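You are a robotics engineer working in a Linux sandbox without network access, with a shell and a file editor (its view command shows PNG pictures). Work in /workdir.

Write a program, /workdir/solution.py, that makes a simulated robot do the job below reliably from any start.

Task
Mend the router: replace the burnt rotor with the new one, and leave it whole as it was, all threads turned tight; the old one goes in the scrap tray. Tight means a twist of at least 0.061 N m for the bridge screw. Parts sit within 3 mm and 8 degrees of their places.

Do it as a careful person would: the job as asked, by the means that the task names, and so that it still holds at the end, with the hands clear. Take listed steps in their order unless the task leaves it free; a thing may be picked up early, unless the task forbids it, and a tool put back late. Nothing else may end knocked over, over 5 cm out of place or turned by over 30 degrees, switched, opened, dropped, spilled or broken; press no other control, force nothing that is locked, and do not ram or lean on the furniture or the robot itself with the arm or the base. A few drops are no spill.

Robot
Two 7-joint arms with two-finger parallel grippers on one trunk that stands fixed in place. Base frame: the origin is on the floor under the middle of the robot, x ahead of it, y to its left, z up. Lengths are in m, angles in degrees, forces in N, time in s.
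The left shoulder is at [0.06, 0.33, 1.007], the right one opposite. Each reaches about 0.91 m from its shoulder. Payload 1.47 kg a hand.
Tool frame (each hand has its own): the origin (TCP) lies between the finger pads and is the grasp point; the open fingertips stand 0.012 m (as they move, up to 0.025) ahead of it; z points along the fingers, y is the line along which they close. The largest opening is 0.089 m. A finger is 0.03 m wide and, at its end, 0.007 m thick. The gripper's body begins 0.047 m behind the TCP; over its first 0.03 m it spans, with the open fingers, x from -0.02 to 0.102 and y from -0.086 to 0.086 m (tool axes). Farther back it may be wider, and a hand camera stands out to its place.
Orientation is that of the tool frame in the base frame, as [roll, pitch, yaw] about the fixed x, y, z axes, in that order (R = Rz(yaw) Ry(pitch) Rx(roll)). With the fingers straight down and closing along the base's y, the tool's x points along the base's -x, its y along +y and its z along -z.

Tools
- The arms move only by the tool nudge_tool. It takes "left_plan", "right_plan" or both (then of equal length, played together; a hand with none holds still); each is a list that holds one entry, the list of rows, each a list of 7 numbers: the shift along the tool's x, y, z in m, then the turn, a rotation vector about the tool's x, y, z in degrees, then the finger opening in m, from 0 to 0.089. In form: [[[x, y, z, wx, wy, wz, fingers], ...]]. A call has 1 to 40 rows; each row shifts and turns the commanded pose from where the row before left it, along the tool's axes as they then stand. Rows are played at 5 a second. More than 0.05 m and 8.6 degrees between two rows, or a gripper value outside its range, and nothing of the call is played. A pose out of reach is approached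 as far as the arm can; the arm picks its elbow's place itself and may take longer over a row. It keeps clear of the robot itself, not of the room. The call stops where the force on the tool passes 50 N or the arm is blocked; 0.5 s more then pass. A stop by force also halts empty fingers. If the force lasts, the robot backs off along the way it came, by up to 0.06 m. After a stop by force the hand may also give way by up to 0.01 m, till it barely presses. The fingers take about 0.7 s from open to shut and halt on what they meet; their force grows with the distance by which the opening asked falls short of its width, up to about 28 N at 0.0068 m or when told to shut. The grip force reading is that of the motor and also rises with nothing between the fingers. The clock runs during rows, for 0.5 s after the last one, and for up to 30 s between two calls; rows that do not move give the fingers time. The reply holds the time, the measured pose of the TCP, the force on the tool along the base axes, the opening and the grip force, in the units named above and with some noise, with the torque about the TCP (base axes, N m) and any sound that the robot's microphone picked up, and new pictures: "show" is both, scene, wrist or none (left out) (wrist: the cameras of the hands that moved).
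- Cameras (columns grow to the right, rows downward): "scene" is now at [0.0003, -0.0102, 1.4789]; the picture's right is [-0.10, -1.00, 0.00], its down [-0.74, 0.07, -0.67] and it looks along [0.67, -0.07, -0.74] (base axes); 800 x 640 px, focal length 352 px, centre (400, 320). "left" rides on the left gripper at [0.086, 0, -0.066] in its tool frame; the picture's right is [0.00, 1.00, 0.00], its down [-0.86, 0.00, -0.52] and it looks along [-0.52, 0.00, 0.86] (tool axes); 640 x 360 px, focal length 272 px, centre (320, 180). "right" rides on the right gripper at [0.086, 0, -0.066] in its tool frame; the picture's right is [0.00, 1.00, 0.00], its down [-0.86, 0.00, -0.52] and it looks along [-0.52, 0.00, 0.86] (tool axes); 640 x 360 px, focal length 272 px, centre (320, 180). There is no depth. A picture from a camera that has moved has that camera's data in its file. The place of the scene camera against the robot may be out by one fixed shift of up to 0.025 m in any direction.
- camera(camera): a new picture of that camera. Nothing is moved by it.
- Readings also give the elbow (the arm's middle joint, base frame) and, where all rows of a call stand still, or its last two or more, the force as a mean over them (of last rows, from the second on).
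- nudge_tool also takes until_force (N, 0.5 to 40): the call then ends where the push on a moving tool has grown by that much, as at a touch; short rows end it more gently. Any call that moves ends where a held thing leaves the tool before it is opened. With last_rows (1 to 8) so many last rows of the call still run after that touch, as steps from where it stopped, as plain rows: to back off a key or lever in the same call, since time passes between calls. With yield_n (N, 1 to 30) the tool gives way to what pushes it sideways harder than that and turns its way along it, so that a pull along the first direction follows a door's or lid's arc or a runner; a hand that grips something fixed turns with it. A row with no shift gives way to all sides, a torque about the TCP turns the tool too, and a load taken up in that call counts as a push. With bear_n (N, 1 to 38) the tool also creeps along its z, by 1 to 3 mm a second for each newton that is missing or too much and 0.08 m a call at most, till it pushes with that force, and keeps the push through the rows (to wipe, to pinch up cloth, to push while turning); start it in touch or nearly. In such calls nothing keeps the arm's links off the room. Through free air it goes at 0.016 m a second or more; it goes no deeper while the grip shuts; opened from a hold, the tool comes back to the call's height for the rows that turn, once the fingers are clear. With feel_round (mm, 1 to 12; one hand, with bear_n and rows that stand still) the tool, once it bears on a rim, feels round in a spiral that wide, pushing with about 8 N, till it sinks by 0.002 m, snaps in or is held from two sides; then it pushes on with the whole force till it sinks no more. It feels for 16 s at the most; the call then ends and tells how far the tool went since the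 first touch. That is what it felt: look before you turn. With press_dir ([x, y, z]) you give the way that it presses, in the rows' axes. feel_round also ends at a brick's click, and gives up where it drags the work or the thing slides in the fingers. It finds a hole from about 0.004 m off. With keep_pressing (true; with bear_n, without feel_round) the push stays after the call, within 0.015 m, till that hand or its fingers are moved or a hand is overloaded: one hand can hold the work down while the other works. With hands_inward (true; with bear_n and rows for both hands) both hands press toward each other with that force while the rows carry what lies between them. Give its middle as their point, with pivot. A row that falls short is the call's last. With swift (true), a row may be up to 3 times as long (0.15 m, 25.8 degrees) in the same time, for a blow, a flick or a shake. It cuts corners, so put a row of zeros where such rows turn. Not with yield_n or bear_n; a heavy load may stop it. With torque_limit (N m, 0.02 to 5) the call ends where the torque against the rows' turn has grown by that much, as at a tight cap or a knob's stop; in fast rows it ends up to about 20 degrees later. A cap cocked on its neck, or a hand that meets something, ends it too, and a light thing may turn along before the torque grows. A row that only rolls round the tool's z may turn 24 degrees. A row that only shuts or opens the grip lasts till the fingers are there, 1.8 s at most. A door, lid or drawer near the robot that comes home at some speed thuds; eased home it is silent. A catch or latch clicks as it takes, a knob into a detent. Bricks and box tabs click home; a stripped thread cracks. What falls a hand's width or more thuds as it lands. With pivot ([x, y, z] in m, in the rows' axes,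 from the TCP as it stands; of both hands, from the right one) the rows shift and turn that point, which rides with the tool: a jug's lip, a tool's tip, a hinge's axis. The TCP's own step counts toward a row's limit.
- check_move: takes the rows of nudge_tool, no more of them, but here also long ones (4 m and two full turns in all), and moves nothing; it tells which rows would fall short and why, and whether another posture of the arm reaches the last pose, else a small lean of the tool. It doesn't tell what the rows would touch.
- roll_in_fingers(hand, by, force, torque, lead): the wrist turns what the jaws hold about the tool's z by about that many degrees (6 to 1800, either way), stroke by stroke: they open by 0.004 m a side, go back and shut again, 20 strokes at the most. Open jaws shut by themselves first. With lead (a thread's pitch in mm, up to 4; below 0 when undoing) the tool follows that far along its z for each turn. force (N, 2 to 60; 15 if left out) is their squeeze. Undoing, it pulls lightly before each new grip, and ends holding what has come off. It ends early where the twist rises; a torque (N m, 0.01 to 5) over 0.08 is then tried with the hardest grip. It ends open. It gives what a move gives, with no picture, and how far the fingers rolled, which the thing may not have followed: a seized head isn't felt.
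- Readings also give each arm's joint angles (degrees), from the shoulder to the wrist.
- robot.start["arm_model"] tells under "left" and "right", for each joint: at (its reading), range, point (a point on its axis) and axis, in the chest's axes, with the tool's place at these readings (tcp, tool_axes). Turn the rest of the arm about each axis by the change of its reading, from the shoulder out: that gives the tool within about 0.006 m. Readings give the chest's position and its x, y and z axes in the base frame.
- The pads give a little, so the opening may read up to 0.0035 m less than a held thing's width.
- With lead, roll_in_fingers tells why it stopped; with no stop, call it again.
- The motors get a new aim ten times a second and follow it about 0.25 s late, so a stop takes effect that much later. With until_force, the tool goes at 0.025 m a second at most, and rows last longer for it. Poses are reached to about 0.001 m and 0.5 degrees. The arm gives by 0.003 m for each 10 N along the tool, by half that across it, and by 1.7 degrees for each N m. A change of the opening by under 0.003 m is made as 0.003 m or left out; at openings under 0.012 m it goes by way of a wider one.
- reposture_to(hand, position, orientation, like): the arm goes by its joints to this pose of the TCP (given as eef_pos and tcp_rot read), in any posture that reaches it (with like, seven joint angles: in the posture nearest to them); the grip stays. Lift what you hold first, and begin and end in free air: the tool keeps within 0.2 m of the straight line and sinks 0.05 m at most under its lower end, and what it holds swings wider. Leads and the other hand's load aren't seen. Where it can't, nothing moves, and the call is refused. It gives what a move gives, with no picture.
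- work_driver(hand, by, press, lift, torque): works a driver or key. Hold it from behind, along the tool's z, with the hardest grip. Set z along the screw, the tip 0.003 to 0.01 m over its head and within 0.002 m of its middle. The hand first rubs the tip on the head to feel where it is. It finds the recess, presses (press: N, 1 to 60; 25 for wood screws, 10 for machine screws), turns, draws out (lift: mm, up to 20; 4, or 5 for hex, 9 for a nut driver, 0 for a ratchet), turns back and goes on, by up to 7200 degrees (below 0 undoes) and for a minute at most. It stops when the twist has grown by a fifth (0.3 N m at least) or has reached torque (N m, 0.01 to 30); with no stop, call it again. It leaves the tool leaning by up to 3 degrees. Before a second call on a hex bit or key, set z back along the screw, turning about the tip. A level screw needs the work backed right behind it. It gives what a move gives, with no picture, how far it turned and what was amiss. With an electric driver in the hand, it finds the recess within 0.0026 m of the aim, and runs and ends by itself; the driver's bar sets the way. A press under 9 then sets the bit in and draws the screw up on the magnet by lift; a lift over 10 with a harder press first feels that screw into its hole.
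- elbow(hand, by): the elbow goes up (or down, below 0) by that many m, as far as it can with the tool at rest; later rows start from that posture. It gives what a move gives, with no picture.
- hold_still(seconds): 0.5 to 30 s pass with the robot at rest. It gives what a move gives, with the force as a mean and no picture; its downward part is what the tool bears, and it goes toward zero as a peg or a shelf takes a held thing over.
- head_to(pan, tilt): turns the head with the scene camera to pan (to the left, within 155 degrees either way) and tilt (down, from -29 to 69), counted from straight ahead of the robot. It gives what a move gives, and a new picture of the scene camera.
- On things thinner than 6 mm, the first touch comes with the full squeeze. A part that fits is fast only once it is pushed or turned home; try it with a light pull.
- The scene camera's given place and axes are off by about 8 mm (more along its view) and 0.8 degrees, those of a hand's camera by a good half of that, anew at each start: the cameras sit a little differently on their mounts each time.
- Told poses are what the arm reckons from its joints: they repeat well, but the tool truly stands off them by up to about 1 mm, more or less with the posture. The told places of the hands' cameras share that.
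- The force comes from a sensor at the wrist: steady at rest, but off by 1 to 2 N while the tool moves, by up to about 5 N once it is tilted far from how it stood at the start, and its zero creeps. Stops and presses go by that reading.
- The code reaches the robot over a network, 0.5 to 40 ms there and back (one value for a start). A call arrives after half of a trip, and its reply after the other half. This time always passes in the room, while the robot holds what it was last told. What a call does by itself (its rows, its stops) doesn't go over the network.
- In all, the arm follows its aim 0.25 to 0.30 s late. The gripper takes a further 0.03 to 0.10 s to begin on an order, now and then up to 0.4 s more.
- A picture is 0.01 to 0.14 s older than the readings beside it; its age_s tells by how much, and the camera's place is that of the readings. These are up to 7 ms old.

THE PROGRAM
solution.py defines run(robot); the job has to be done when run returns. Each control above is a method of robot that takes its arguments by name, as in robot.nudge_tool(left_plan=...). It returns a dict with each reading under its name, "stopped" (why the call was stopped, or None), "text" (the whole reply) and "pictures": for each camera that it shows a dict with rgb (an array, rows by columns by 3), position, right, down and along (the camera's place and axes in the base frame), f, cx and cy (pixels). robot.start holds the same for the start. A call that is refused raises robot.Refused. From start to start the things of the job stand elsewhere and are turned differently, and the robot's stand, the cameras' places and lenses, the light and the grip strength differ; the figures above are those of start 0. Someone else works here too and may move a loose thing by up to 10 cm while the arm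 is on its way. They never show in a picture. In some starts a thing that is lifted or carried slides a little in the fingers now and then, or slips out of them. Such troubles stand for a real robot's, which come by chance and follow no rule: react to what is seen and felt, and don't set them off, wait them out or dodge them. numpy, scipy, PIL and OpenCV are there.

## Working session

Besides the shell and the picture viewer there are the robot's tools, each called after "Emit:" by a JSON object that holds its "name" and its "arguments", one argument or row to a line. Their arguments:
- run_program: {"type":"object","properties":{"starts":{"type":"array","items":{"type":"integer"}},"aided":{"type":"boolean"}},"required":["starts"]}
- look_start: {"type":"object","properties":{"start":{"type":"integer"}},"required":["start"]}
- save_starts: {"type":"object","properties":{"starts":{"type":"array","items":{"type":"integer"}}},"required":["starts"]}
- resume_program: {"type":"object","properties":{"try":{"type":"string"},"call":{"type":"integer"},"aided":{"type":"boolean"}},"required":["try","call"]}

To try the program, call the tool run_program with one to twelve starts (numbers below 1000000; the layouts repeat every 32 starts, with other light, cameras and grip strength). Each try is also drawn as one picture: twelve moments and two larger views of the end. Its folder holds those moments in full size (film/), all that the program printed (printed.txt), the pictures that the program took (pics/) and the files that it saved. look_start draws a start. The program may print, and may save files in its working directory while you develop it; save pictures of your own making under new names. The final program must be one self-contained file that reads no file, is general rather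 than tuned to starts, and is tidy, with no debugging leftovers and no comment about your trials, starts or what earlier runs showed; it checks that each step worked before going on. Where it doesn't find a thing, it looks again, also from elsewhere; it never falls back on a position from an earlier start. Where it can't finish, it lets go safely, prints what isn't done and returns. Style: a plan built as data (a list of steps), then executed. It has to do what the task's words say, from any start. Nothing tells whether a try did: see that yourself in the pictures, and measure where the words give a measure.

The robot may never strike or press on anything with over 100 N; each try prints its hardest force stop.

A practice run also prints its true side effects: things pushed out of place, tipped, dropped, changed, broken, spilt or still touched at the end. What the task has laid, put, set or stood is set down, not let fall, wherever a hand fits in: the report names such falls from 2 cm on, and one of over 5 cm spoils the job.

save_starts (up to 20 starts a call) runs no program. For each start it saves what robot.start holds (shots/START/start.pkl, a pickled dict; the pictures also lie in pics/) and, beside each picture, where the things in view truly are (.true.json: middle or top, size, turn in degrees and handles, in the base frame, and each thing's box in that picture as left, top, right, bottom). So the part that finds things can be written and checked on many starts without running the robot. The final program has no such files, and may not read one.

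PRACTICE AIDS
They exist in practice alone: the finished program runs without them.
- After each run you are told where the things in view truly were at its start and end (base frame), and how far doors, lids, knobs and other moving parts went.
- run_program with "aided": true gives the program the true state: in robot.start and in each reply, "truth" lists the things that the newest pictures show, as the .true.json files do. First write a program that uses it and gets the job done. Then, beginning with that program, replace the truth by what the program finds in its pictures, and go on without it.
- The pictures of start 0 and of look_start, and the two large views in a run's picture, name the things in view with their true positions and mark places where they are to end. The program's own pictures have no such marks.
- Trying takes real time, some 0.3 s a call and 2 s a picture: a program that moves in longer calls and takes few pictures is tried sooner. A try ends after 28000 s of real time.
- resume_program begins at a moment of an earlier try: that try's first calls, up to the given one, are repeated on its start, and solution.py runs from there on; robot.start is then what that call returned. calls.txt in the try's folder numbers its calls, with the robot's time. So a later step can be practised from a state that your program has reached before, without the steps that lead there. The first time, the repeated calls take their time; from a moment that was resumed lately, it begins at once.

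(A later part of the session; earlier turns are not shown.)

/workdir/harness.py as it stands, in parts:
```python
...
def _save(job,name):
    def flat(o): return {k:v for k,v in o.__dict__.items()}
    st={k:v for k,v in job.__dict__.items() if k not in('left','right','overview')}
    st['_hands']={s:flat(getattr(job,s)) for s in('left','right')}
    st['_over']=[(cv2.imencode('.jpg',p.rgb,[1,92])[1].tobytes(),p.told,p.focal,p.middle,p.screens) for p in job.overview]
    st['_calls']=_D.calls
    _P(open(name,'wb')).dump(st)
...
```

```bash
cd /workdir && sed -n 1,400p src/d_job.py
```

```text
# ---------------------------------------------------------------- the job

BENCH = 0.74
SURVEY = [pose((x, y, 1.08), 9, 15)
          for x, y in ((0.42, 0.22), (0.42, -0.08), (0.3, 0.07), (0.55, 0.1), (0.42, 0.45), (0.3, -0.25))]
PLATE = 0.1203       # from the bench to the top of the bridge's plate
HEAD = 0.0047        # from there to the top of a screw that is home
PITCH = 0.0007
SCREW_GAP = 0.013    # the opening that clears a screw's head
SWING = 48           # how far the driver is turned to either side
TIGHT = 0.16         # N m
SUNK = 0.00055       # a tip that lies so much under a screw's top is in its socket's mouth
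SENSOR = 0.14        # from the TCP back to the wrist's force sensor
TRIES = 8


class Search:
    """Where a hole may lie, given where it was missed."""

    def __init__(self, spread, tolerance):
        ticks = np.arange(-20, 21) * 0.2 * MM
        self.spots = np.stack(np.meshgrid(ticks, ticks, [0.0], indexing='ij'), -1)[:, :, 0]
        self.odds = (1 + ((self.spots[..., :2] / spread) ** 2).sum(2) / 4) ** -3
        self.tolerance = tolerance
        self.aim, self.drift = np.zeros(3), np.zeros(3)      # the drift is how far the hand lands off its aim

    def next(self):
        """Where to aim next."""
        chance = cv2.GaussianBlur(self.odds, (0, 0), self.tolerance / (0.4 * MM))
        self.aim = self.spots.reshape(-1, 3)[chance.argmax()] - self.drift
        return self.aim

    def missed(self, spot):
        away = np.linalg.norm(self.spots[..., :2] - spot[:2], axis=2)
        self.odds *= 1 - 0.8 * np.exp(-(away / self.tolerance) ** 4)
        self.drift += 0.4 * ((spot - self.aim) * LEVEL - self.drift)


class Job:
    """What is known of the bench, and the steps. Each step starts from what is known, so it can be tried anew."""

    def __init__(self, robot):
        self.left, self.right = Hand(robot, 'left'), Hand(robot, 'right')
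        self.places = {}      # the frame of each thing that rests somewhere
        self.former = {}      # the frame in which a thing rested last, when it has gone from there
        self.traces = {}      # the point near which to look for it
        self.seats = {}       # the frame of each part, and of the driver, when it is in its place
        self.fumbles = []     # the ways of taking a thing that have failed since the last grip
        self.screws = {}      # for each side, the point where its screw enters the bridge
        self.overview = []

    # ------------------------------------------------------------ the lie of the land

    @property
    def router(self):
        return self.places[BODY]

    def set_router(self, place, parts):
        self.places[BODY] = place
        self.seats.update({part: place @ frame(part.seat * UP) for part in (OLD_ROTOR, NEW_ROTOR, RING, BRIDGE, CAP)})
        self.places.update({part: self.seats[part] for part in parts})

    def on_bench(self, point):
        return point * LEVEL + origin(self.router) * UP

    def hand_for(self, thing):
        return self.right if thing is DRIVER else self.left

    def scenery(self, *without):
        loads = {hand.load: hand.carried for hand in (self.left, self.right) if hand.load}
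        return [(thing.shape, place) for thing, place in {**self.places, **loads}.items() if thing not in without]

    def room(self, goal, opening, *without):
        """The gap between a hand at this pose and the things around."""
        balls = hand_balls(opening)
        middles = apply(tool_frame(goal), balls[:, :3] * MM)
        return MM * min((distance(shape, apply(inverse(place), middles) / MM) - balls[:, 3]).min()
                        for shape, place in self.scenery(*without))

    def free_spot(self, thing, radius):
        """The middle of a circle of bare bench, in easy reach and away from the other things."""
        grid = bench_grid(origin(self.router), 0.3)
        bare = colour_map('bench', self.overview, grid) > 0.35
        space = cv2.distanceTransform(np.pad(bare, 1).astype(np.uint8), cv2.DIST_L2, 5)[1:-1, 1:-1] * CELL
        spots = grid[space > radius + 0.025]
        for shape, place in self.scenery(thing):
            spots = spots[distance(shape, apply(inverse(place), spots + 0.01 * UP) / MM) * MM > radius + 0.045]
        wish = apply(self.router, (0.1, 0.13, 0))
        for spot in spots[np.linalg.norm(spots - wish, axis=1).argsort()][::5]:
            goal = pose(spot + (thing.grip + thing.depth) * UP, yaw_of(self.router))
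            if self.left.spare_reach(raised(goal, 0.2)) > 0.01 and self.room(goal, WIDE, thing) > 0.03:
                return spot
        raise Trouble(f'there is no free spot for the {thing.name}')

    def travel(self, hand, goal):
        """Takes the hand over everything to a pose high above the goal."""
        self.engage(hand)
        tops = [origin(place)[2] + thing.height for thing, place in self.places.items() if not toppled(place)]
        clear = max([BENCH + 0.13, *tops]) + hand.hang
        ends = []
        for end in (hand.goal, goal):
            poses = [raised(end, clear + margin - end[2]) for margin in np.linspace(0.04, 0.012, 8)]
            ends.append(next((high for high in poses if hand.spare_reach(high) > 0), hand.within_reach(poses[-1])))
        hand.move(*ends[int(hand.goal[2] > ends[0][2]):], still=2)
        hand.settle()

    def gather(self, hand):
        """Takes a hand up and back, and its arm into the posture that its work starts from."""
        ready = READY[0] * hand.mirror
        with suppress(OutOfReach):
            hand.move(hand.rise_to(raised(ready, -0.06)), ready)
        hand.reposture(*READY)

    def withdraw(self, *hands):
        for hand in hands or (self.left, self.right):
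            if not hand.resting:
                self.gather(hand)
                hand.reposture(*REST)

    def engage(self, hand):
        """Leaves the bench to one hand."""
        self.withdraw(self.left if hand is self.right else self.right)
        if hand.resting:
            hand.reposture(*READY)

    # ------------------------------------------------------------ finding things

    def look_round(self, point, *without):
        """Pictures of a point of the bench from four sides."""
        hand, pictures = self.left, []
        self.engage(hand)
        for yaw, lean, back in ((10, 25, 0.08), (100, 0, 0), (190, 0, 0), (280, 20, 0.07)):
            view = hand.within_reach(pose(point + (0.175 + hand.hang) * UP - back * heading(yaw), yaw, lean), 0.01)
            with suppress(OutOfReach):
                hand.move(hand.rise_to(view), view, still=2)
            pictures.append(hand.look(self.scenery(*without)))
        return pictures

    def survey(self):
        """Finds the router from afar and then from close by, which also puts the camera's mount right."""
        hand, pictures = self.left, []
        self.places.clear()
        self.engage(hand)
        for view in SURVEY:
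            with suppress(OutOfReach):
                hand.move(view, still=2)
            pictures.append(hand.look())
            place = find(ROUTER, pictures, (0.62, 0.05, BENCH), 0.25) if len(pictures) > 1 else None
            if place is not None:
                break
        else:
            raise Trouble('the router is not to be seen')
        pictures += self.look_round(origin(place))
        place = fit(ROUTER.shape, upright(origin(place), yaw_of(place, 90, 180)), pictures, (10, 10, 5, 0, 0, 5), 20,
                    mount_slack=(4, 4, 4, 0.5, 0.5, 0.5))
        self.set_router(place, (OLD_ROTOR, RING, BRIDGE, CAP))
        for picture in pictures:
            picture.screens.append((ROUTER.shape, place))
        self.overview = pictures
        for thing in (NEW_ROTOR, TRAY, DRIVER):
            self.traces[thing] = origin(place)
            found = find(thing, pictures, origin(place), 0.36, thing.postures[0])
            self.places[thing] = self.locate(thing) if found is None else found
        rack = origin(self.places[DRIVER])
        self.places[DRIVER] = self.seats[DRIVER] = upright(rack, bearing(origin(place) - self.right.shoulder) - 180)
        self.places[RACK] = upright(self.on_bench(rack), yaw_of(place))

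    def locate(self, thing):
        """Looks for a thing that has gone: where it was, over its seat and on the bench, standing or toppled."""
        earlier = self.overview if thing in self.former else ()
        for shift in [(0, 0), *circle(0.15, 4)]:
            point = self.on_bench(self.traces[thing] + (*shift, 0))
            pictures = self.look_round(point, TRAY)
            guesses = [find(thing, pictures, point, 0.25, posture, earlier) for posture in thing.postures]
            if thing in self.seats:
                stack = [frame(rise * UP) @ self.seats[thing] for rise in np.arange(0, thing.entry + 0.004, 0.002)]
                guesses.append(best_of(thing.shape, stack, pictures, 1))
            guesses = [guess for guess in (*guesses, self.former.get(thing)) if guess is not None]
            askew = [fit(thing.shape, guess, pictures, (3, 3, 3, 6, 6, thing.period / 60)) for guess in guesses]
            scores = [support(thing.shape, place, pictures, 1) - doubt
                      for places, doubt in ((guesses, 0), (askew, 0.04)) for place in places]
            if max(scores, default=0) > 0.28 * thing.contrast:
                place = (guesses + askew)[np.argmax(scores)]
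                return thing.turned_like(place, self.former.get(thing, place))
        raise Trouble(f'the {thing.name} is not to be seen')

    def lose(self, thing):
        self.former[thing] = self.places.pop(thing)
        self.traces[thing] = thing.middle(self.former[thing])

    def holder(self, thing):
        return next((hand for hand in (self.left, self.right) if hand.load is thing), None)

    def rests(self, thing):
        """Whether a thing is out of the hands; one that has gone is looked for."""
        if thing not in self.places and not self.holder(thing):
            self.places[thing] = self.locate(thing)
        return thing in self.places

    def off_seat(self, thing):
        """How far a resting thing is to the side of its seat, and over it."""
        x, y, z = origin(inverse(self.seats[thing]) @ self.places[thing])
        return np.hypot(x, y), z

    def refind(self, thing):
        """Looks whether a thing still stands on the bench where it was, and notes where it is."""
        last, pictures = self.places[thing], [self.left.look(self.scenery(thing))]
        ground = upright(self.on_bench(origin(last)), yaw_of(last))
        place = fit(thing.shape, ground, pictures, (10, 10, 0, 0, 0, thing.period / 18))
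        if support(thing.shape, place, pictures, 2) < 0.35:
            place = find(thing, pictures, origin(ground), 0.13)
        if place is None:
            self.lose(thing)
            raise Trouble(f'the {thing.name} has gone')
        way = np.linalg.norm(origin(place - last)[:2])
        if way > 0.003 or thing is NEW_ROTOR:
            self.places[thing] = thing.turned_like(place, last)
        if way > 0.012:
            raise Trouble(f'the {thing.name} has moved')

    # ------------------------------------------------------------ taking things

    def grip_pose(self, thing, place, hand, yaw, lean):
        """The pose that has the pads on a thing, with the fingertips over the bench."""
        point, tilt = thing.grip_point(place), np.radians(lean)
        tips = point[2] - (FINGER - thing.depth) * np.cos(tilt) - 0.015 * abs(np.sin(tilt))
        goal = pose_with(thing.depth * UP, point, nearest(yaw, hand.middle_yaw), lean)
        return raised(goal, max(origin(self.router)[2] + 0.002 - tips, 0))

    def way_to_take(self, thing):
        """The hand, yaw and lean with which to take a thing where it rests."""
        own, place = self.hand_for(thing), self.places[thing]
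        stands = [(place, 0), (frame(0.12 * UP) @ place, 0)]      # where it is to be reached, and at what turn
        detours = []                                              # ways after which it has to be laid down again
        if toppled(place):
            top = bearing(place[:3, 2])
            ways = [(own, top, -60), (own, top + 180, 30)]
            detours = list(product((self.left, self.right), (top, top + 180), (0, -15, 15, -30, -45, -60)))
        elif thing is DRIVER:
            ways = [(own, yaw_of(self.seats[DRIVER]), lean) for lean in range(-20, -65, -5)]
            stands += [(self.head(side), SWING * i) for side in BOTH for i in BOTH]
        elif thing not in ROTORS:
            ways = [(own, yaw_of(place), 0), (own, yaw_of(place) + 180, 0)]
        elif self.off_seat(thing)[0] < 0.02:
            ways = [(own, yaw_of(self.router), 0)]
        else:
            turns = sorted(range(-90, 200, 15), key=abs)
            ways = [(own, yaw_of(self.router) + turn, lean) for lean in (0, 12, 24, 36) for turn in turns]

        def merit(way):
            hand, yaw, lean = way
            goals = [self.grip_pose(thing, stand, hand, yaw + turn, lean) for stand, turn in stands]
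            cost = 0.015 * ways.index(way) / len(ways) if way in ways else 0.015 + 1e-4 * abs(lean)
            for other, *angles in self.fumbles:
                cost += 0.02 * max(1 - np.abs(nearest(yaw, angles[0]) - angles[0]) / 40 - abs(lean - angles[1]) / 40, 0) * (other is hand)
            room = self.room(goals[0], thing.width + 0.02, thing)
            return hand.ease(goals) + min(4 * room, room, 0.025) - cost

        return max(ways + detours, key=merit)

    def take(self, thing):
        """Gets a thing from wherever it is into its hand, held so that it can be put in, and returns that hand."""
        for _ in range(4):
            hand = self.pick_up(thing) if self.rests(thing) else self.holder(thing)
            if hand is self.hand_for(thing) and thing.leans[0] < hand.upright_lean < thing.leans[1]:
                return hand
            self.put_down(hand)
        raise Trouble(f'there is no good grip on the {thing.name}')

    def pick_up(self, thing):
        hand, *way = self.way_to_take(thing)
        fallen = toppled(self.places[thing])
        width = 2 * thing.radius if fallen and thing.period else thing.width

        def over(height):
            return raised(self.grip_pose(thing, self.places[thing], hand, *way), height)

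        self.fumbles.append((hand, *way))
        hand.opening = min(width + 0.02, WIDE)
        self.travel(hand, over(0))
        hover = 0.03 + thing.height - thing.grip
        if hand is self.left and not fallen and self.off_seat(thing)[0] > 0.06:
            self.refind(thing)
            hand.move(over(hover + 0.003), still=2)
            self.refind(thing)
            way = self.way_to_take(thing)[1:] if thing.period else way
        hand.move(over(hover), still=2)
        self.grasp(hand, thing, over(0), width)
        self.fumbles.clear()
        self.lift(hand, max(thing.entry + 0.008, 0.05))
        return hand

    def grasp(self, hand, thing, goal, width):
        """Comes down round a thing and shuts the fingers on it; a picture then tells how it looks in the hand."""
        place = self.places[thing]
        self.lose(thing)
        if hand.feel(goal[2] - hand.goal[2], 3, 3 * MM):
            if hand.position[2] > goal[2] + 0.007:
                raise Trouble(f'the fingers met something on their way round the {thing.name}')
            hand.move(raised(hand.goal, 0.002))
        if abs(hand.fingers(SHUT) - width) > 0.003:
            raise Trouble(f'the fingers did not get the {thing.name}')
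        held = inverse(hand.tool) @ place
        pads = pads_frame(thing, held)
        local = inverse(pads) @ held
        hand.load, hand.held = thing, pads @ upright(origin(local) * UP, nearest(0, yaw_of(local), 90))
        hand.width, hand.last_lean, hand.heard, hand.close_mount = hand.read('opening'), goal[4], '', hand.mount.copy()
        if hand is self.left:
            picture = hand.look(self.scenery(thing), hand.close_mount)
            fit(thing.shape, hand.carried, [picture], (0,) * 6, mount_slack=(2, 2, 2, 0, 0, 0))

    def lift(self, hand, height):
        """Draws the load up; where it catches, eases it down and tries again a little to the side."""
        thing, start = hand.load, hand.goal
        search, axes = Search((1.2 * MM, 0.4 * MM), 0.8 * MM), upright((0, 0, 0), start[3])
        for _ in range(12):
            if not hand.feel(start[2] + height - hand.goal[2], thing.pull, 3 * MM):
                return
            search.missed(search.aim)
            eased = raised(start, max(hand.goal[2] - start[2] - 0.004, 0))
            hand.move(raised(hand.goal, eased[2] - hand.goal[2]), eased + np.r_[apply(axes, search.next()), 0, 0])
        hand.feel(start[2] - hand.goal[2], 4)
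        hand.let_go()
        raise Trouble(f'the {thing.name} does not come free')

    def look_in_hand(self, hand):
        """Follows a load that has slid between the pads, or swivelled there toward the plumb line."""
        if hand is self.right:
            return
        thing, place, picture = hand.load, hand.carried, hand.look(self.scenery(hand.load), hand.close_mount)
        pads = inverse(hand.held) @ pads_frame(thing, hand.held)
        plumbs, hand.last_lean = np.array([hand.last_lean, hand.goal[4]]) - hand.upright_lean, hand.goal[4]
        swivels = np.arange(min(*plumbs, 0) - 8, max(*plumbs, 0) + 9, 4) if thing in ROTORS else (0,)
        guesses = [moved(place, frame(turn=(0, swivel, 0)) @ frame(slide * MM * UP), pads)
                   for slide in range(-21, 7, 3) for swivel in swivels]
        seen = fit(thing.shape, best_of(thing.shape, guesses, [picture], 1), [picture], (0, 0, 2, 0, 2, 0), 2, pads)
        change = inverse(place @ pads) @ seen @ pads
        better = support(thing.shape, seen, [picture]) > support(thing.shape, place, [picture]) + 0.02
        if better and abs(change[0, 2]) > 0.05:
            hand.held = inverse(hand.tool) @ seen
        elif better and abs(change[2, 3]) > 0.0015:
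            hand.held = hand.held @ frame(change[2, 3] * UP)

    # ------------------------------------------------------------ putting things

    def release(self, hand, place):
        """Lets go of the load, and makes sure by a picture that it stays there."""
        thing = hand.load
        self.places[thing] = place
        hand.let_go()
        hand.move(raised(hand.goal, 0.05), step=0.02, still=2)
        if support(thing.shape, place, [hand.look(self.scenery(thing))], 4 if hand is self.left else 12) < 0.25:
            self.lose(thing)
            raise Trouble(f'the {thing.name} did not stay where it was put')

    def carrying_yaw(self, hand, point):
        """The hand's yaw, along the router's, that stands the load on a point within reach and as it stood at first."""
        def merit(yaw):
            goal = hand.carry_pose(point + (hand.load.entry + 0.03) * UP, yaw)
            as_before = (tool_frame(goal) @ hand.held)[:3, 1] @ seat[:3, 1]
            return hand.ease([goal]) + 1e-3 * as_before

        seat = self.seats[hand.load]
        return max((yaw_of(seat), yaw_of(seat) + 180), key=merit)

    def put_down(self, hand):
        """Stands the load on the bench, or the driver in its rack; what the hand can't stand up, it lays down."""
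        if hand is not self.hand_for(hand.load) or not STANDING[0] < hand.upright_lean < STANDING[1]:
            return self.lay_down(hand)
        if hand.load is DRIVER:
            return self.insert(hand)
        spot = self.free_spot(hand.load, hand.load.radius)
        yaw = self.carrying_yaw(hand, spot)
        self.travel(hand, hand.carry_pose(spot, yaw))
        self.look_in_hand(hand)
        hand.move(hand.carry_pose(spot + 0.025 * UP, yaw))
        if not hand.feel(-0.035, 2.5, 1.5 * MM):
            raise Trouble(f'the {hand.load.name} did not meet the bench')
        self.release(hand, upright(self.on_bench(origin(hand.carried)), yaw_of(hand.carried)))

    def lay_down(self, hand):
        """Lays the load on a free spot, with its top toward the shoulder of the hand that is to stand it up."""
        thing, (yaw, lean) = hand.load, hand.goal[3:]
        spot = self.free_spot(thing, max(thing.radius, thing.height / 2))
        yaw += bearing(self.hand_for(thing).shoulder - spot) - bearing(hand.carried[:3, 2])
        middle = thing.middle(hand.held)
        goals = [pose_with(middle, spot + 0.07 * UP, nearest(yaw + turn, hand.middle_yaw), lean)
                 for turn in sorted(range(-180, 180, 20), key=abs)]
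        goal = max(goals, key=lambda goal: hand.ease([goal]))
        self.travel(hand, goal)
        hand.move(goal)
        if not hand.feel(-0.07, 2.5, 2 * MM):
            raise Trouble(f'the {thing.name} did not meet the bench')
        self.traces[thing] = spot
        hand.let_go()
        hand.move(raised(hand.goal, 0.08), step=0.02)

    def set_aside(self, thing):
        if not (self.rests(thing) and self.off_seat(thing)[0] > 0.06):
            self.put_down(self.take(thing))
```

```bash
cd /workdir && sed -n 400,730p src/d_job.py
```

```text
            self.put_down(self.take(thing))

    def put_in(self, thing):
        if not (self.rests(thing) and np.less(self.off_seat(thing), (0.003, thing.home)).all()):
            self.insert(self.take(thing))

    def insert(self, hand):
        """Feels the way into the load's seat by light touches, pushing harder only where it is guided."""
        thing, point = hand.load, origin(self.seats[hand.load])
        self.travel(hand, hand.goal)
        if thing in ROTORS:
            self.look_in_hand(hand)
        yaw = self.carrying_yaw(hand, point)
        self.travel(hand, hand.carry_pose(point, yaw))
        self.look_in_hand(hand)
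        seat, search, height = upright(point, yaw), Search((1.0 * MM, 0.6 * MM), 0.6 * MM), thing.entry + 0.015
        for _ in range(30):
            above = hand.carry_pose(apply(seat, search.next() + height * UP), yaw)
            hand.move(hand.rise_to(above), above, step=0.02)
            hand.feel(-height - 0.005, 2)
            if 0.003 < hand.offset(seat)[2] < thing.guided:
                hand.feel(-hand.offset(seat)[2] - 0.005, 7)
            if hand.offset(seat)[2] > thing.home:
                self.look_in_hand(hand)
            if hand.offset(seat)[2] < thing.home:
                return self.release(hand, self.seats[thing])
            search.missed(hand.offset(seat))
            height = hand.offset(seat)[2] + 0.003
        if thing in (RING, BRIDGE, CAP):
            self.put_down(hand)
        raise Trouble(f'the {thing.name} does not go in')

    def press_cap(self):
        hand = self.left
        goal = pose(origin(self.seats[CAP]) + (CAP.height + FINGER) * UP, hand.goal[3])
        self.travel(hand, goal)
        hand.fingers(SHUT)
        for force in (25, 38):
            hand.move(raised(goal, 0.02))
            pressed = hand.feel(-0.045, force)
            if 'snap' in hand.heard:
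                break
        if hand.position[2] > goal[2] + 0.005 or not (pressed or 'snap' in hand.heard):
            raise Trouble('the cap does not go home')
        hand.move(raised(goal, 0.04))

    # ------------------------------------------------------------ the scrap tray

    def in_tray(self):
        x, y, z = OLD_ROTOR.middle(inverse(self.places[TRAY]) @ self.places[OLD_ROTOR])
        return abs(x) < 0.06 and abs(y) < 0.035 and z < 0.035 and toppled(self.places[OLD_ROTOR])

    def scrap(self):
        """Stands the burnt rotor's foot in the tray and lowers its head, letting it swivel between the pads."""
        self.rests(TRAY)
        if self.rests(OLD_ROTOR) and self.in_tray():
            return
        hand, flat = self.take(OLD_ROTOR), np.radians(80)
        self.travel(hand, hand.goal)
        self.look_in_hand(hand)
        pads = origin(pads_frame(OLD_ROTOR, hand.held))
        length = np.linalg.norm(origin(hand.held) - pads)

        def laying(way, lean, tilt, foot=0.055):
            """The pose in which the rotor slopes down to the tray's floor, with its foot so far along a way."""
            point = origin(self.places[TRAY]) + (foot - length * np.sin(tilt)) * heading(way)
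            return pose_with(pads, point + (0.008 + length * np.cos(tilt)) * UP, nearest(way + 180, hand.middle_yaw), lean)

        def first_pose(way, lean):
            tilt = np.clip(hand.upright_lean - lean, 28, 75)
            return laying(way, hand.upright_lean - tilt, np.radians(tilt))

        def merit(askew, end, lean):
            way = yaw_of(self.places[TRAY]) + end + askew
            first, last = first_pose(way, lean), laying(way, lean, flat)
            room = min(self.room(goal, 0.032, TRAY, OLD_ROTOR) for goal in (first, last))
            return hand.ease([raised(first, 0.04), last]) + min(room, 0.03) - 4e-4 * abs(askew) - 1e-4 * abs(lean + 28)

        askew, end, lean = max(product(range(-18, 19, 6), (0, 180), range(-56, 1, 14)), key=lambda way: merit(*way))
        way = yaw_of(self.places[TRAY]) + end + askew
        sides = (first_pose(way, lean) + np.r_[0.08 * heading(way + 90 * i), 0, 0] for i in BOTH)
        self.travel(hand, max(sides, key=hand.spare_reach))
        self.refind(TRAY)
        self.travel(hand, first_pose(way, lean))
        hand.move(raised(first_pose(way, lean), 0.035))
        if not hand.feel(-0.05, 3, 1.5 * MM):
            raise Trouble('the burnt rotor did not meet the floor of the tray')
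        point = apply(hand.tool, pads) - origin(self.places[TRAY])
        tilt = min(np.arccos(min((point[2] - 0.005) / length, 1)), flat)
        foot, leans = point @ heading(way) + length * np.sin(tilt), np.linspace(hand.goal[4], lean, 36)
        rows = [hand.row(laying(way, between, angle, np.interp(angle, (0.85, flat), (foot, 0.055))))
                for between, angle in zip(leans, np.linspace(tilt, flat, 36))]
        if hand.play(rows, until_force=12):
            hand.resync()
        self.traces[OLD_ROTOR] = origin(self.places[TRAY])
        hand.let_go(0.008)
        hand.move(raised(hand.goal, 0.08), step=0.02, still=2)
        place = find(OLD_ROTOR, [hand.look(self.scenery(TRAY))], self.traces[OLD_ROTOR], 0.045, OLD_ROTOR.postures[-1])
        self.places[OLD_ROTOR] = self.locate(OLD_ROTOR) if place is None else place
        if not self.in_tray():
            raise Trouble('the burnt rotor does not lie in the tray')

    # ------------------------------------------------------------ the screws, by hand

    def screw_pose(self, side, turn=0, rise=0.5 * MM):
        """The fingers stand off to the outside, clear of the bridge's boss."""
        return pose_with((0.01 * side, 0, FINGER), self.screws[side] + rise * UP, yaw_of(self.router) + turn)

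    def reach_screw(self, side, opening):
        hand, above = self.left, self.screw_pose(side, 0, 0.018)
        if np.linalg.norm(hand.position - above[:3]) > 0.1:
            self.travel(hand, above)
        hand.move(hand.rise_to(above))
        hand.opening = opening
        hand.move(above, still=3)

    def straddle(self, side):
        """Sets the fingertips on the bridge's plate to both sides of a screw, and returns the plate's height."""
        hand = self.left
        self.reach_screw(side, 0.016)
        if not hand.feel(-0.024, 2, 0.7 * MM) or abs(hand.position[2] - self.screw_pose(side, 0, 0)[2]) > 0.0035:
            raise Trouble('the fingertips did not meet the bridge beside its screw')
        plate = hand.position[2] - FINGER
        hand.move(raised(hand.goal, 0.5 * MM))
        if not 0.006 < hand.fingers(SHUT) < 0.0095:
            raise Trouble('the fingers did not get the screw')
        hand.fingers(SCREW_GAP)
        return plate

    def feel_screw(self, side):
        """Finds the plate with the fingertips, and the screw by where the shut fingers pull the hand."""
        hand = self.left
        self.screws[side] = apply(self.router, (side * SCREW_SPAN, 0, PLATE))
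        self.screws[side][2] = self.straddle(side)
        normals, offsets = [], []
        for turn in (-30, 30, -30, 30):
            hand.move(self.screw_pose(side, turn))
            hand.fingers(SHUT)
            normals.append(hand.tool[:2, 1])
            offsets.append(normals[-1] @ apply(hand.tool, (0.01 * side, 0, FINGER))[:2])
            hand.fingers(SCREW_GAP)
        self.screws[side][:2] = np.linalg.lstsq(normals, offsets, rcond=None)[0]
        if len(self.screws) == 2:
            middle = (self.screws[1] + self.screws[-1]) / 2 - PLATE * UP
            yaw = (bearing(self.screws[1] - self.screws[-1]) + yaw_of(self.router)) / 2
            self.set_router(upright(middle, yaw), (OLD_ROTOR, RING, BRIDGE))

    def twirl(self, side, strokes, way):
        """Turns a screw between the fingertips, a sixth of a turn a stroke; going in, they press it down."""
        hand, rise = self.left, (0.5 if way > 0 else 1.3) * MM
        hand.move(self.screw_pose(side, -30 * way, rise))
        rows = []
        for _ in range(strokes):
            rows += [hand.row(hand.goal, SHUT)]
            rows += [hand.row(self.screw_pose(side, turn * way)) for turn in (-10, 10, 30, 30)]
            rows += [hand.row(hand.goal, SCREW_GAP)]
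            rows += [hand.row(self.screw_pose(side, turn * way, rise)) for turn in (10, -10, -30, -30)]
        hand.play(rows, swift=True)

    def thread_holds(self):
        hand, start = self.left, self.left.goal
        if hand.fingers(SHUT) < 0.006:
            raise Trouble('the screw is not between the fingers')
        holds = hand.feel(0.005, 8) or hand.position[2] < start[2] + 0.002
        if holds:
            hand.move(start, step=MM)
        hand.fingers(SCREW_GAP)
        return holds

    def head_gap(self, side):
        """How far a screw's head stands off the bridge, by a touch on its top."""
        self.reach_screw(side, SHUT)
        if not self.left.feel(-0.016, 2, 0.7 * MM):
            raise Trouble('the screw is not in its hole')
        return self.left.position[2] - self.screw_pose(side, 0, HEAD)[2]

    def undo_screw(self, side):
        if self.left.position[2] > self.screw_pose(side)[2] + 0.003:
            self.straddle(side)
        for strokes in (40, 8, 8):
            self.twirl(side, strokes, 1)
            if not self.thread_holds():
                return
        raise Trouble('the screw does not come out')

    def run_screw_in(self, side):
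        gap = 0.0045
        for _ in range(4):
            self.screws[side][2] = self.straddle(side)
            self.twirl(side, round(6 * gap / PITCH) + 3, -1)
            gap = self.head_gap(side)
            if gap < 0.0004:
                return
        raise Trouble('the screw does not go in')

    # ------------------------------------------------------------ the screws, with the driver

    def head(self, side):
        """The frame on top of a screw's head, with the yaw of the hand that holds the driver."""
        return upright(self.screws[side] + HEAD * UP, yaw_of(self.seats[DRIVER]))

    def peck(self, head, spot):
        """Presses the driver's tip on a spot of a screw's head; returns where it rests, and the force before."""
        hand = self.right
        above = hand.carry_pose(apply(head, spot), yaw_of(head) + SWING)
        hand.move(hand.rise_to(above), above, step=0.01, still=3)
        unloaded = hand.read('mean force')
        if not hand.feel(-spot[2] - 0.008, 2, 0.7 * MM):
            raise Trouble('the driver did not meet the screw')
        hand.move(raised(hand.goal, -1.5 * MM))
        return hand.offset(head), unloaded

    def twist(self):
        """The twist on the driver. Taken about the line from its tip to the wrist's sensor, it is free of side loads."""
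        hand = self.right
        tip, sensor = origin(hand.carried), apply(hand.tool, -SENSOR * UP)
        torque = hand.read('torque') + np.cross(hand.position - tip, hand.read('force'))
        return torque @ (sensor - tip) / (sensor - tip)[2]

    def stroke(self, head, unloaded):
        """Turns the driver in the socket's mouth, where it drops in and takes the screw along; tells if that is tight."""
        hand, spot = self.right, origin(self.right.carried)
        for turn in range(SWING - 6, -SWING - 1, -6):
            push = hand.read('force') - unloaded
            spot = np.r_[spot[:2] + 0.25 * MM * push[:2], origin(hand.carried)[2] - 1.8 * MM]
            hand.move(hand.carry_pose(spot, yaw_of(head) + turn), still=5)
            tight = self.twist() > TIGHT
            if tight:
                break
        hand.move(hand.carry_pose(spot + 1.8 * MM * UP, yaw_of(head) + turn + 6))
        return tight

    def tighten(self, side):
        """Pecks at the screw's head till the tip sinks into the socket's mouth, and turns it there."""
        hand, head = self.take(DRIVER), self.head(side)
        search = Search((1.1 * MM, 1.1 * MM), 0.75 * MM)
        self.travel(hand, hand.carry_pose(origin(head), yaw_of(head) + SWING))
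        low, high = sorted((self.peck(head, (0, 0.002 * i, 0.032))[0] for i in BOTH), key=lambda tip: tip[2])
        if high[2] > 0.011:
            hand.held = hand.held @ frame(-high[2] * UP)
            self.insert(hand)
            raise Trouble('the driver has slid in the fingers')
        if SUNK < high[2] - low[2] < 0.0033:
            head = head @ frame(low * LEVEL)
        tops = [high[2]]
        for _ in range(30):
            top = max(tops[-3:])
            tip, unloaded = self.peck(head, search.next() + (top + 0.003) * UP)
            if tip[2] > top - SUNK:
                tops.append(tip[2])
            elif self.stroke(head, unloaded):
                self.screws[-side] += apply(head, tip * LEVEL) - origin(self.head(side))
                return hand.move(raised(hand.goal, 0.015), step=0.003)
            elif -0.0035 < hand.offset(head)[2] - top < -0.002:
                continue
            search.missed(tip)
        raise Trouble('the screw does not get tight')

    # ------------------------------------------------------------ troubles

    def back_off(self):
        """Notes a load that has gone, opens fingers that carry nothing, and takes the hands clear."""
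        for hand in (self.left, self.right):
            if hand.resting:
                continue
            if hand.load:
                with suppress(Trouble):
                    hand.fingers(SHUT)
                self.traces[hand.load] = origin(hand.carried)
            if hand.opening == SHUT and not (hand.load and hand.gripping):
                hand.let_go(0.008)
            if hand.spare_reach(raised(hand.goal, 0.04)) > 0:
                hand.feel(0.04, 10, 4 * MM)
            self.gather(hand)

    def give_up(self):
        """Puts down what the hands hold and takes them away."""
        for hand in (self.left, self.right):
            if hand.load:
                self.put_down(hand)
        self.withdraw()


PLAN = [
    ('find the router and the things round it', Job.survey),
    ('set the cap aside', Job.set_aside, CAP),
    ('find the first screw', Job.feel_screw, 1),
    ('undo the first screw', Job.undo_screw, 1),
    ('find the second screw', Job.feel_screw, -1),
    ('undo the second screw', Job.undo_screw, -1),
    ('set the bridge aside', Job.set_aside, BRIDGE),
    ('set the brush ring aside', Job.set_aside, RING),
    ('lay the burnt rotor in the scrap tray', Job.scrap),
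    ('put the new rotor in', Job.put_in, NEW_ROTOR),
    ('put the brush ring on', Job.put_in, RING),
    ('put the bridge on', Job.put_in, BRIDGE),
    ('run the first screw in', Job.run_screw_in, 1),
    ('run the second screw in', Job.run_screw_in, -1),
    ('tighten the first screw', Job.tighten, 1),
    ('tighten the second screw', Job.tighten, -1),
    ('put the driver back', Job.put_in, DRIVER),
    ('put the cap on', Job.put_in, CAP),
    ('press the cap home', Job.press_cap),
    ('take the hands away', Job.withdraw),
]


def attempt(job, step, *arguments):
    """Tries a step till it works; returns None then, or else the last trouble."""
    for _ in range(TRIES):
        try:
            step(job, *arguments)
            return None
        except Trouble as error:
            trouble = error
        with suppress(Trouble):
            job.back_off()
    return trouble


def run(robot):
    job = Job(robot)
    for number, (name, *step) in enumerate(PLAN):
        trouble = attempt(job, *step)
        if trouble:
            attempt(job, Job.give_up)
            print(f'Could not {name}: {trouble}.')
            print('Not done:', '; '.join(entry[0] for entry in PLAN[number:]))
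            return
    print('The router is mended.')
```

```bash
cd /workdir && sed -i "s/if k not in('left','right','overview')}/if k not in('left','right','overview','fumbles')}/" harness.py && ls runs | tail -12 && cat lg.py | head -30 && cat x7.py && for s in 23 22 10 16 20; do echo "== $s"; cat runs/046_start$s/printed.txt | cut -c1-150 | head -20; done
```

```text
042_start16
043_start13
044_start13
045_start13
046_start10
046_start16
046_start17
046_start18
046_start20
046_start21
046_start22
046_start23
import sys,re,glob
d=sorted(glob.glob(f'/workdir/runs/{sys.argv[1]}*'))[0] if not sys.argv[1].startswith('runs') else sys.argv[1]
steps=[int(x) for x in sys.argv[2].split(',')] if len(sys.argv)>2 and sys.argv[2]!='all' else None
lim=int(sys.argv[3]) if len(sys.argv)>3 else 10**6
cur=None;n=0;tot=0
for l in open(d+'/log.txt'):
    if l.startswith('==='): cur=int(l.split()[1]); n=0
    if steps is None or cur in steps:
        if l.startswith(('  File','    ~','    try','    raise','Traceback','!!! Trace','    self.','    hand.','    return')) or '^^' in l or not l.strip(): continue
        l=re.sub(r' +',' ',l.rstrip()).replace('[ ','[').replace(' ]',']')
        l=re.sub(r'\[(-?0\.\d+) (-?0\.\d*) (-?[01]\.\d*)\] y',lambda m:'%.1f %.1f %.1f y'%tuple(1e3*float(x) for x in m.groups()),l)
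        l=re.sub(r'\(left hand\): |\(right hand\): ','',l); l=re.sub(r'the force on the tool changed.*','TOUCH',l)
        if '-T' not in sys.argv: l=re.sub(r' T \[[^\]]*\] g',' g',l)
        n+=1
        tot+=1
        if tot<=lim: print(l[:190])
from dv2 import *
ims=[]
for f in sys.argv[1:]:
    f=glob.glob('runs/'+f+'*')[0]
    p=load(f); im=p.rgb[...,::-1].copy(); cv2.putText(im,f[5:],(3,12),0,0.5,(0,255,255),1); ims.append(im)
sheet(ims,2 if len(ims)<5 else 3)
== 23
injected new rotor step 9 h 108
! 9 t468 the new rotor has slipped from the fingers
injected brush ring step 10 h 92
! 10 t597 the brush ring has slipped from the fingers
! 17 t1152 the cap has gone
The router is mended.
end: t 1254.7 calls 386 pictures 63
== 22
injected brush ring step 7 h 88
! 7 t390 the brush ring has slipped from the fingers
! 9 t515 stopped in row 5 (left hand): the held thing left the tool; the comman
injected cap step 17 h 124
! 17 t1189 the cap has slipped from the fingers
The router is mended.
end: t 1290.4 calls 437 pictures 67
== 10
injected burnt rotor step 8 h 93
! 8 t420 the burnt rotor has slipped from the fingers
! 8 t480 stopped in row 5 (left hand): the held thing left the tool; the comman
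! 8 t583 the burnt rotor does not lie in the tray
! 8 t615 the fingers met something on their way round the burnt rotor
! 8 t688 the fingers did not get the burnt rotor
! 8 t804 the fingers did not get the burnt rotor
! 8 t856 the fingers did not get the burnt rotor
CRASH  line 1472, in wrapped
    if not hasattr(_D,'done%d'%number): _save(job,'s%02d.pk'%number); setattr(_D,'done%d'%number,1)
                                        ~~~~~^^^^^^^^^^^^^^^^^^^^^^^
  File "solution.py", line 1460, in _save
    _P(open(name,'wb')).dump(st)
    ~~~~~~~~~~~~~~~~~~~~~~~~^^^^
_pickle.PicklingError: Can't pickle <class '<run_path>.Hand'>: import of module '<run_path>' failed

end: t 880.8 calls 280 pictures 63
== 16
! 1 t50 stopped in row 8 (left hand): the held thing left the tool; the comman
! 1 t203 the cap is not to be seen
! 1 t367 the cap is not to be seen
! 1 t528 the cap is not to be seen
! 1 t688 the cap is not to be seen
! 1 t846 the cap is not to be seen
! 1 t1008 the cap is not to be seen
! 1 t1169 the cap is not to be seen
Could not set the cap aside: the cap is not to be seen.
Not done: set the cap aside; find the first screw; undo the first screw; find the second screw; undo the second screw; set the bridge aside; set the b
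end: t 1196.3 calls 352 pictures 147
== 20
injected burnt rotor step 8 h 128
! 8 t419 the burnt rotor has slipped from the fingers
! 8 t476 there is no free spot for the burnt rotor
! 8 t484 there is no free spot for the burnt rotor
! 8 t490 there is no free spot for the burnt rotor
! 8 t497 there is no free spot for the burnt rotor
! 8 t503 there is no free spot for the burnt rotor
! 8 t509 there is no free spot for the burnt rotor
! 8 t516 there is no free spot for the burnt rotor
Could not lay the burnt rotor in the scrap tray: there is no free spot for the burnt rotor.
Not done: lay the burnt rotor in the scrap tray; put the new rotor in; put the brush ring on; put the bridge on; run the first screw in; run the secon
end: t 572.1 calls 206 pictures 21
```

```bash
cd /workdir && grep -n -E "===|T new rotor|T burnt|!!!|INJ" runs/046_start23/log.txt | cut -c1-170 | sed -n 1,200p | awk 'NR>8' | grep -v "^$" | tail -60
```

```text
125:        T burnt rotor [(0.649, 0.044, 0.81, -81.0, 0)]
131:        T burnt rotor [(0.649, 0.044, 0.81, -81.0, 1)]
151:=== 7 set the brush ring aside (call 106, t 377)
177:=== 8 lay the burnt rotor in the scrap tray (call 119, t 402)
186:        T burnt rotor [(0.649, 0.044, 0.892, -81.0, 1)]
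188:        T burnt rotor [(0.648, 0.044, 0.97, -81.0, 1)]
194:        T burnt rotor [(0.522, -0.251, 0.976, -71.0, 29)]
197:        T burnt rotor [(0.598, -0.226, 0.977, -71.0, 29)]
199:        T burnt rotor [(0.597, -0.225, 0.837, -71.0, 27)]
201:        T burnt rotor [(0.597, -0.226, 0.799, -71.0, 27)]
203:        T burnt rotor [(0.587, -0.196, 0.765, -72.0, 83)]
205:        T burnt rotor [(0.591, -0.195, 0.761, 19.0, 90)]
209:=== 9 put the new rotor in (call 136, t 445)
220:        T new rotor [(0.49, 0.07, 0.882, 67.0, 0)]
222:        T new rotor [(0.49, 0.069, 0.908, 67.0, 0)]
223:     INJECTED DROP
225:        T new rotor [(0.544, 0.068, 0.758, 97.0, 90)]
226:!!! Trouble('the new rotor has slipped from the fingers')
232:=== 9 put the new rotor in (call 152, t 479)
282:=== 10 put the brush ring on (call 177, t 557)
298:     INJECTED DROP
301:!!! Trouble('the brush ring has slipped from the fingers')
308:=== 10 put the brush ring on (call 194, t 614)
356:=== 11 put the bridge on (call 220, t 673)
392:=== 12 run the first screw in (call 237, t 713)
435:=== 13 run the second screw in (call 258, t 849)
470:=== 14 tighten the first screw (call 279, t 980)
529:=== 15 tighten the second screw (call 308, t 1059)
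584:=== 16 put the driver back (call 331, t 1111)
599:=== 17 put the cap on (call 339, t 1133)
610:!!! Trouble('the cap has gone')
614:=== 17 put the cap on (call 350, t 1160)
666:=== 18 press the cap home (call 377, t 1228)
673:=== 19 take the hands away (call 382, t 1241)
```

```bash
cd /workdir && sed -n 232,282p runs/046_start23/log.txt | sed -E 's/ T \[[^]]*\] g/ g/; s/ +/ /g' | cut -c1-160; ls runs/046_start23 | head -40 | tr '\n' ' '
```

```text
=== 9 put the new rotor in (call 152, t 479)
 153 482.0 look_round.move l n11 [0.4111 0.0567 0.9542] y10 l25 e [-0.3 -0.1 0. ] F [-0.1 -0.4 -0.1] g 0.0081 J[ 45 -12 0 138 -30 44 -105] 
 picture p09_023.pkl
 155 486.0 look_round.move l n17 [0.4903 0.071 0.9534] y100 l0 e [ 0.1 0.3 -0.8] F [-0.3 -0.1 0. ] g 0.0081 J[ 36 7 -5 111 1 62 -50] 
 picture p09_024.pkl
 157 489.4 look_round.move l n14 [0.4898 0.0707 0.9538] y190 l0 e [-0.4 -0. -0.4] F [-0.7 0. 0.1] g 0.0081 J[ 39 7 -8 111 1 62 40] 
 picture p09_025.pkl
 159 493.3 look_round.move l n16 [0.477 0.1396 0.9536] y280 l20 e [-1. -0. -0.6] F [ 0.6 -0.6 0.5] g 0.0081 J[ 32 -8 -14 131 21 49 105] 
 picture p09_026.pkl
 find new rotor ('[692.94 -146.12 739.15 | 0.00 0.00 -0.17]', 'support 0.21') 3.1s
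 find new rotor None 7.9s
 support locate 0.20 [692.94 -146.12 739.15 | 0.00 0.00 -0.17]
 support locate 0.22 [648.42 44.08 755.15 | 0.00 0.00 99.14]
 support locate 0.00 [490.27 71.15 739.15 | 0.00 0.00 -5.81]
 support locate 0.17 [692.27 -142.38 737.24 | 2.86 0.70 -0.17]
 support locate 0.23 [646.81 44.31 755.78 | -3.46 -2.77 99.10]
 support locate 0.06 [494.54 68.54 732.58 | 2.45 2.02 -5.81]
 161 513.9 look_round.move l n39 [0.5616 0.0572 0.9539] y10 l25 e [ 0.2 0.4 -0.3] F [-0.4 -0.3 0. ] g 0.0081 J[ 28 9 5 115 -27 41 -118] 
 picture p09_027.pkl
 163 517.9 look_round.move l n17 [0.64 0.0713 0.9541] y100 l0 e [-0.2 0.6 -0.1] F [-0.2 0.1 -0.3] g 0.0081 J[ 27 34 -4 72 3 74 -57] 
 picture p09_028.pkl
 165 521.3 look_round.move l n14 [0.6403 0.0717 0.9541] y190 l0 e [ 0.1 1. -0.1] F [-0.2 0.2 0. ] g 0.0081 J[ 36 35 -18 71 11 75 28] 
 picture p09_029.pkl
 167 525.1 look_round.move l n16 [0.6272 0.1403 0.9537] y280 l20 e [-0.8 0.7 -0.5] F [ 0.1 -0.6 0.4] g 0.0081 J[ 38 22 -30 96 34 61 94] 
 picture p09_030.pkl
 find new rotor None 2.6s
 find new rotor ('[330.52 0.87 756.15 | 83.33 40.23 40.23]', 'support 0.23') 7.0s
 support locate 0.22 [330.52 0.87 756.15 | 83.33 40.23 40.23]
 support locate 0.18 [648.42 44.08 755.15 | 0.00 0.00 99.14]
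 support locate -0.01 [490.27 71.15 739.15 | 0.00 0.00 -5.81]
 support locate 0.22 [331.55 2.14 760.17 | 83.09 40.52 40.61]
 support locate 0.01 [650.52 45.36 750.57 | -1.83 0.46 99.14]
 support locate 0.03 [495.58 70.03 749.74 | 0.17 1.69 -5.81]
 169 544.5 look_round.move l n40 [0.4099 0.2065 0.9532] y10 l25 e [-1.5 -0.3 -1. ] F [-0.5 0. 0.2] g 0.0081 J[ 43 -34 -17 155 -37 43 -118] 
 170 545.5 look_round.move l n2 [0.4106 0.2059 0.9538] y10 l25 e [-0.8 -0.9 -0.4] F [ 0. -0.5 0.3] g 0.0081 
 picture p09_031.pkl
 172 549.5 look_round.move l n17 [0.4896 0.2211 0.9529] y100 l0 e [-0.6 0.4 -1.3] F [-0.4 -0.3 -0.3] g 0.0081 J[ 34 -4 -20 124 -2 60 -64] 
 picture p09_032.pkl
 174 552.9 look_round.move l n14 [0.4895 0.2209 0.9529] y190 l0 e [-0.7 0.2 -1.3] F [-0.1 -0.1 0. ] g 0.0081 J[ 30 -4 -15 124 -1 60 25] 
 picture p09_033.pkl
 176 556.7 look_round.move l n16 [0.4766 0.2897 0.9536] y280 l20 e [-1.4 0.1 -0.6] F [ 0.2 -0.4 0. ] g 0.0081 J[ 22 -12 -24 133 18 56 88] 
 picture p09_034.pkl
 find new rotor None 2.5s
 find new rotor ('[409.33 -127.67 756.15 | 1.24 -126.71 -126.71]', 'support 0.20') 8.2s
 support locate 0.18 [409.33 -127.67 756.15 | 1.24 -126.71 -126.71]
 support locate 0.31 [648.42 44.08 755.15 | 0.00 0.00 99.14]
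 support locate 0.03 [490.27 71.15 739.15 | 0.00 0.00 -5.81]
 support locate 0.23 [409.34 -126.98 757.82 | 3.45 120.53 130.72]
 support locate 0.27 [648.76 43.44 756.80 | -7.05 -1.71 99.03]
 support locate 0.09 [493.70 66.79 741.92 | -2.44 -0.26 -5.81]
=== 10 put the brush ring on (call 177, t 557)
calls.txt film film.png log.txt p00_001.pkl p00_002.pkl p00_003.pkl p00_004.pkl p00_005.pkl p00_006.pkl p01_007.pkl p01_008.pkl p01_009.pkl p06_010.pkl p06_011.pkl p06_012.pkl p07_013.pkl p07_014.pkl p07_015.pkl p08_016.pkl p08_017.pkl p08_018.pkl p08_019.pkl p09_020.pkl p09_021.pkl p09_022.pkl p09_023.pkl p09_024.pkl p09_025.pkl p09_026.pkl p09_027.pkl p09_028.pkl p09_029.pkl p09_030.pkl p09_031.pkl p09_032.pkl p09_033.pkl p09_034.pkl p10_035.pkl p10_036.pkl 
```

```bash
cd /workdir && cat dv2.py && python x7.py 046_start23/p09_023 046_start23/p09_024 046_start23/p09_025 046_start23/p09_026
```

```text
import pickle,glob,sys,time
exec(open('/workdir/src/a_base.py').read()+open('/workdir/src/b_vision.py').read())
np.set_printoptions(precision=3, suppress=True, linewidth=170)
def fingers(opening):
    return [box(17, 14, -60, 27, 0, i*(opening/MM/2+13)) for i in BOTH]
def load(f,mount=None):
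    d=pickle.load(open(f,'rb'))
    if 'tool' not in d:
        d['tool']=frame(d['tcp']); d['tool'][:3,:3]=Rotation.from_euler('xyz',d['rot'],degrees=True).as_matrix()
    p=Picture(d,(d['mount'].copy() if 'mount' in d else np.eye(4)) if mount is None else mount,d.get('screens') or [(fingers(d['opening']),d['tool'])]); p.d=d; p.name=f; return p
def draw(p,items,sc=3,half=(110,110),centre=None,gamma=0.8):
    c=p.project(apply(items[0][1],[[0,0,np.mean([s[5]+s[6] for s in items[0][0]])*0.5e-3]]))[0] if centre is None else np.array(centre)
    M=np.array([[sc,0,-(c[0]-half[0])*sc],[0,sc,-(c[1]-half[1])*sc]],float)
    im=cv2.warpAffine(p.rgb[...,::-1],M,(int(2*half[0]*sc),int(2*half[1]*sc)),flags=cv2.INTER_CUBIC); im=(255*(im/255.)**gamma).astype(np.uint8)
    for shape,place in items:
        for u in p.contour(shape,place)[1]*sc+M[:,2]: cv2.circle(im,(int(round(u[0])),int(round(u[1]))),0 if sc<3 else 1,(255,0,255),-1)
    cv2.putText(im,p.name.replace('runs/',''),(3,12),0,0.4,(0,255,255),1)
    return im
def sheet(ims,cols,out='v/a.jpg'):
    h=max(i.shape[0] for i in ims); w=max(i.shape[1] for i in ims)
    M=np.zeros((h*((len(ims)+cols-1)//cols),w*cols,3),np.uint8)
    for k,im in enumerate(ims): M[k//cols*h:k//cols*h+im.shape[0],k%cols*w:k%cols*w+im.shape[1]]=im
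    cv2.imwrite(out,M,[cv2.IMWRITE_JPEG_QUALITY,92])
def truth(ps,name):
    for p in ps if isinstance(ps,list) else [ps]:
        for t in p.d['truth'] or []:
            if t['name']==name: return np.array(t.get('centre',t.get('top')))
def sixdof(F): return np.r_[F[:3,3]*1e3,Rotation.from_matrix(F[:3,:3]).as_rotvec(degrees=True)]
def tilt_of(M): return np.degrees(np.arccos(np.clip(M[2,2],-1,1)))
```

View /workdir/v/a.jpg

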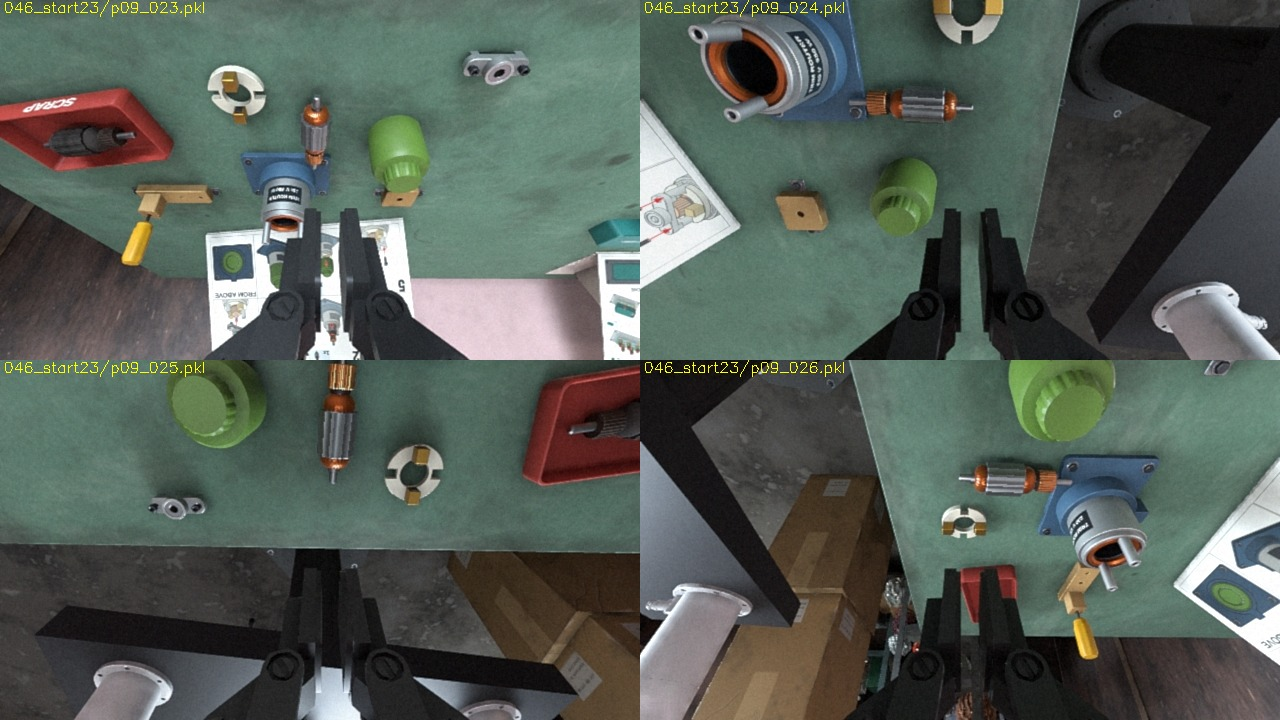

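```bash
cd /workdir && cat dv3.py | head -40; cat build.py; cat ed.py
```

```text
exec(open('/workdir/dv2.py').read())
"""build.py final | build.py [last=N] [resume=RUN:STEP] [extra=file]"""
import sys,glob,base64,re
src=''.join(open(f).read() for f in sorted(glob.glob('/workdir/src/*.py')))
o=dict(a.split('=') for a in sys.argv[1:] if '=' in a)
if 'final' not in sys.argv:
    first,blob=0,None
    if 'resume' in o:
        run,step=o['resume'].split(':'); first=int(o.get('first',step)); d=sorted(glob.glob(f'/workdir/runs/{run}*'))[0]
        blob=base64.b64encode(open(f'{d}/s{int(step):02d}.pk','rb').read())
        print(d,[l for l in open(d+'/log.txt') if l.startswith(f'=== {step} ')][0])
    if 'extra' in o: src+='\n\n'+open(o['extra']).read()
    src+=open('/workdir/harness.py').read()+f'_FIRST,_LAST,_RESUME={first},{o.get("last")},{blob!r}\n'+'_DROPS=%r\n_AUTO=%s\n'%({int(k.split(':')[0]):int(k.split(':')[1]) for k in o.get('drop','').split(',') if k},o.get('auto'))
open('/workdir/solution.py','w').write(src)
compile(src,'solution.py','exec')
A,B,C,D='src/a_base.py','src/b_vision.py','src/c_hand.py','src/d_job.py'
def sub(f,a,b,n=1):
    s=open(f).read(); assert s.count(a)>=1,(f,a); assert n!=1 or s.count(a)==1,(f,a,s.count(a)); open(f,'w').write(s.replace(a,b))
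```

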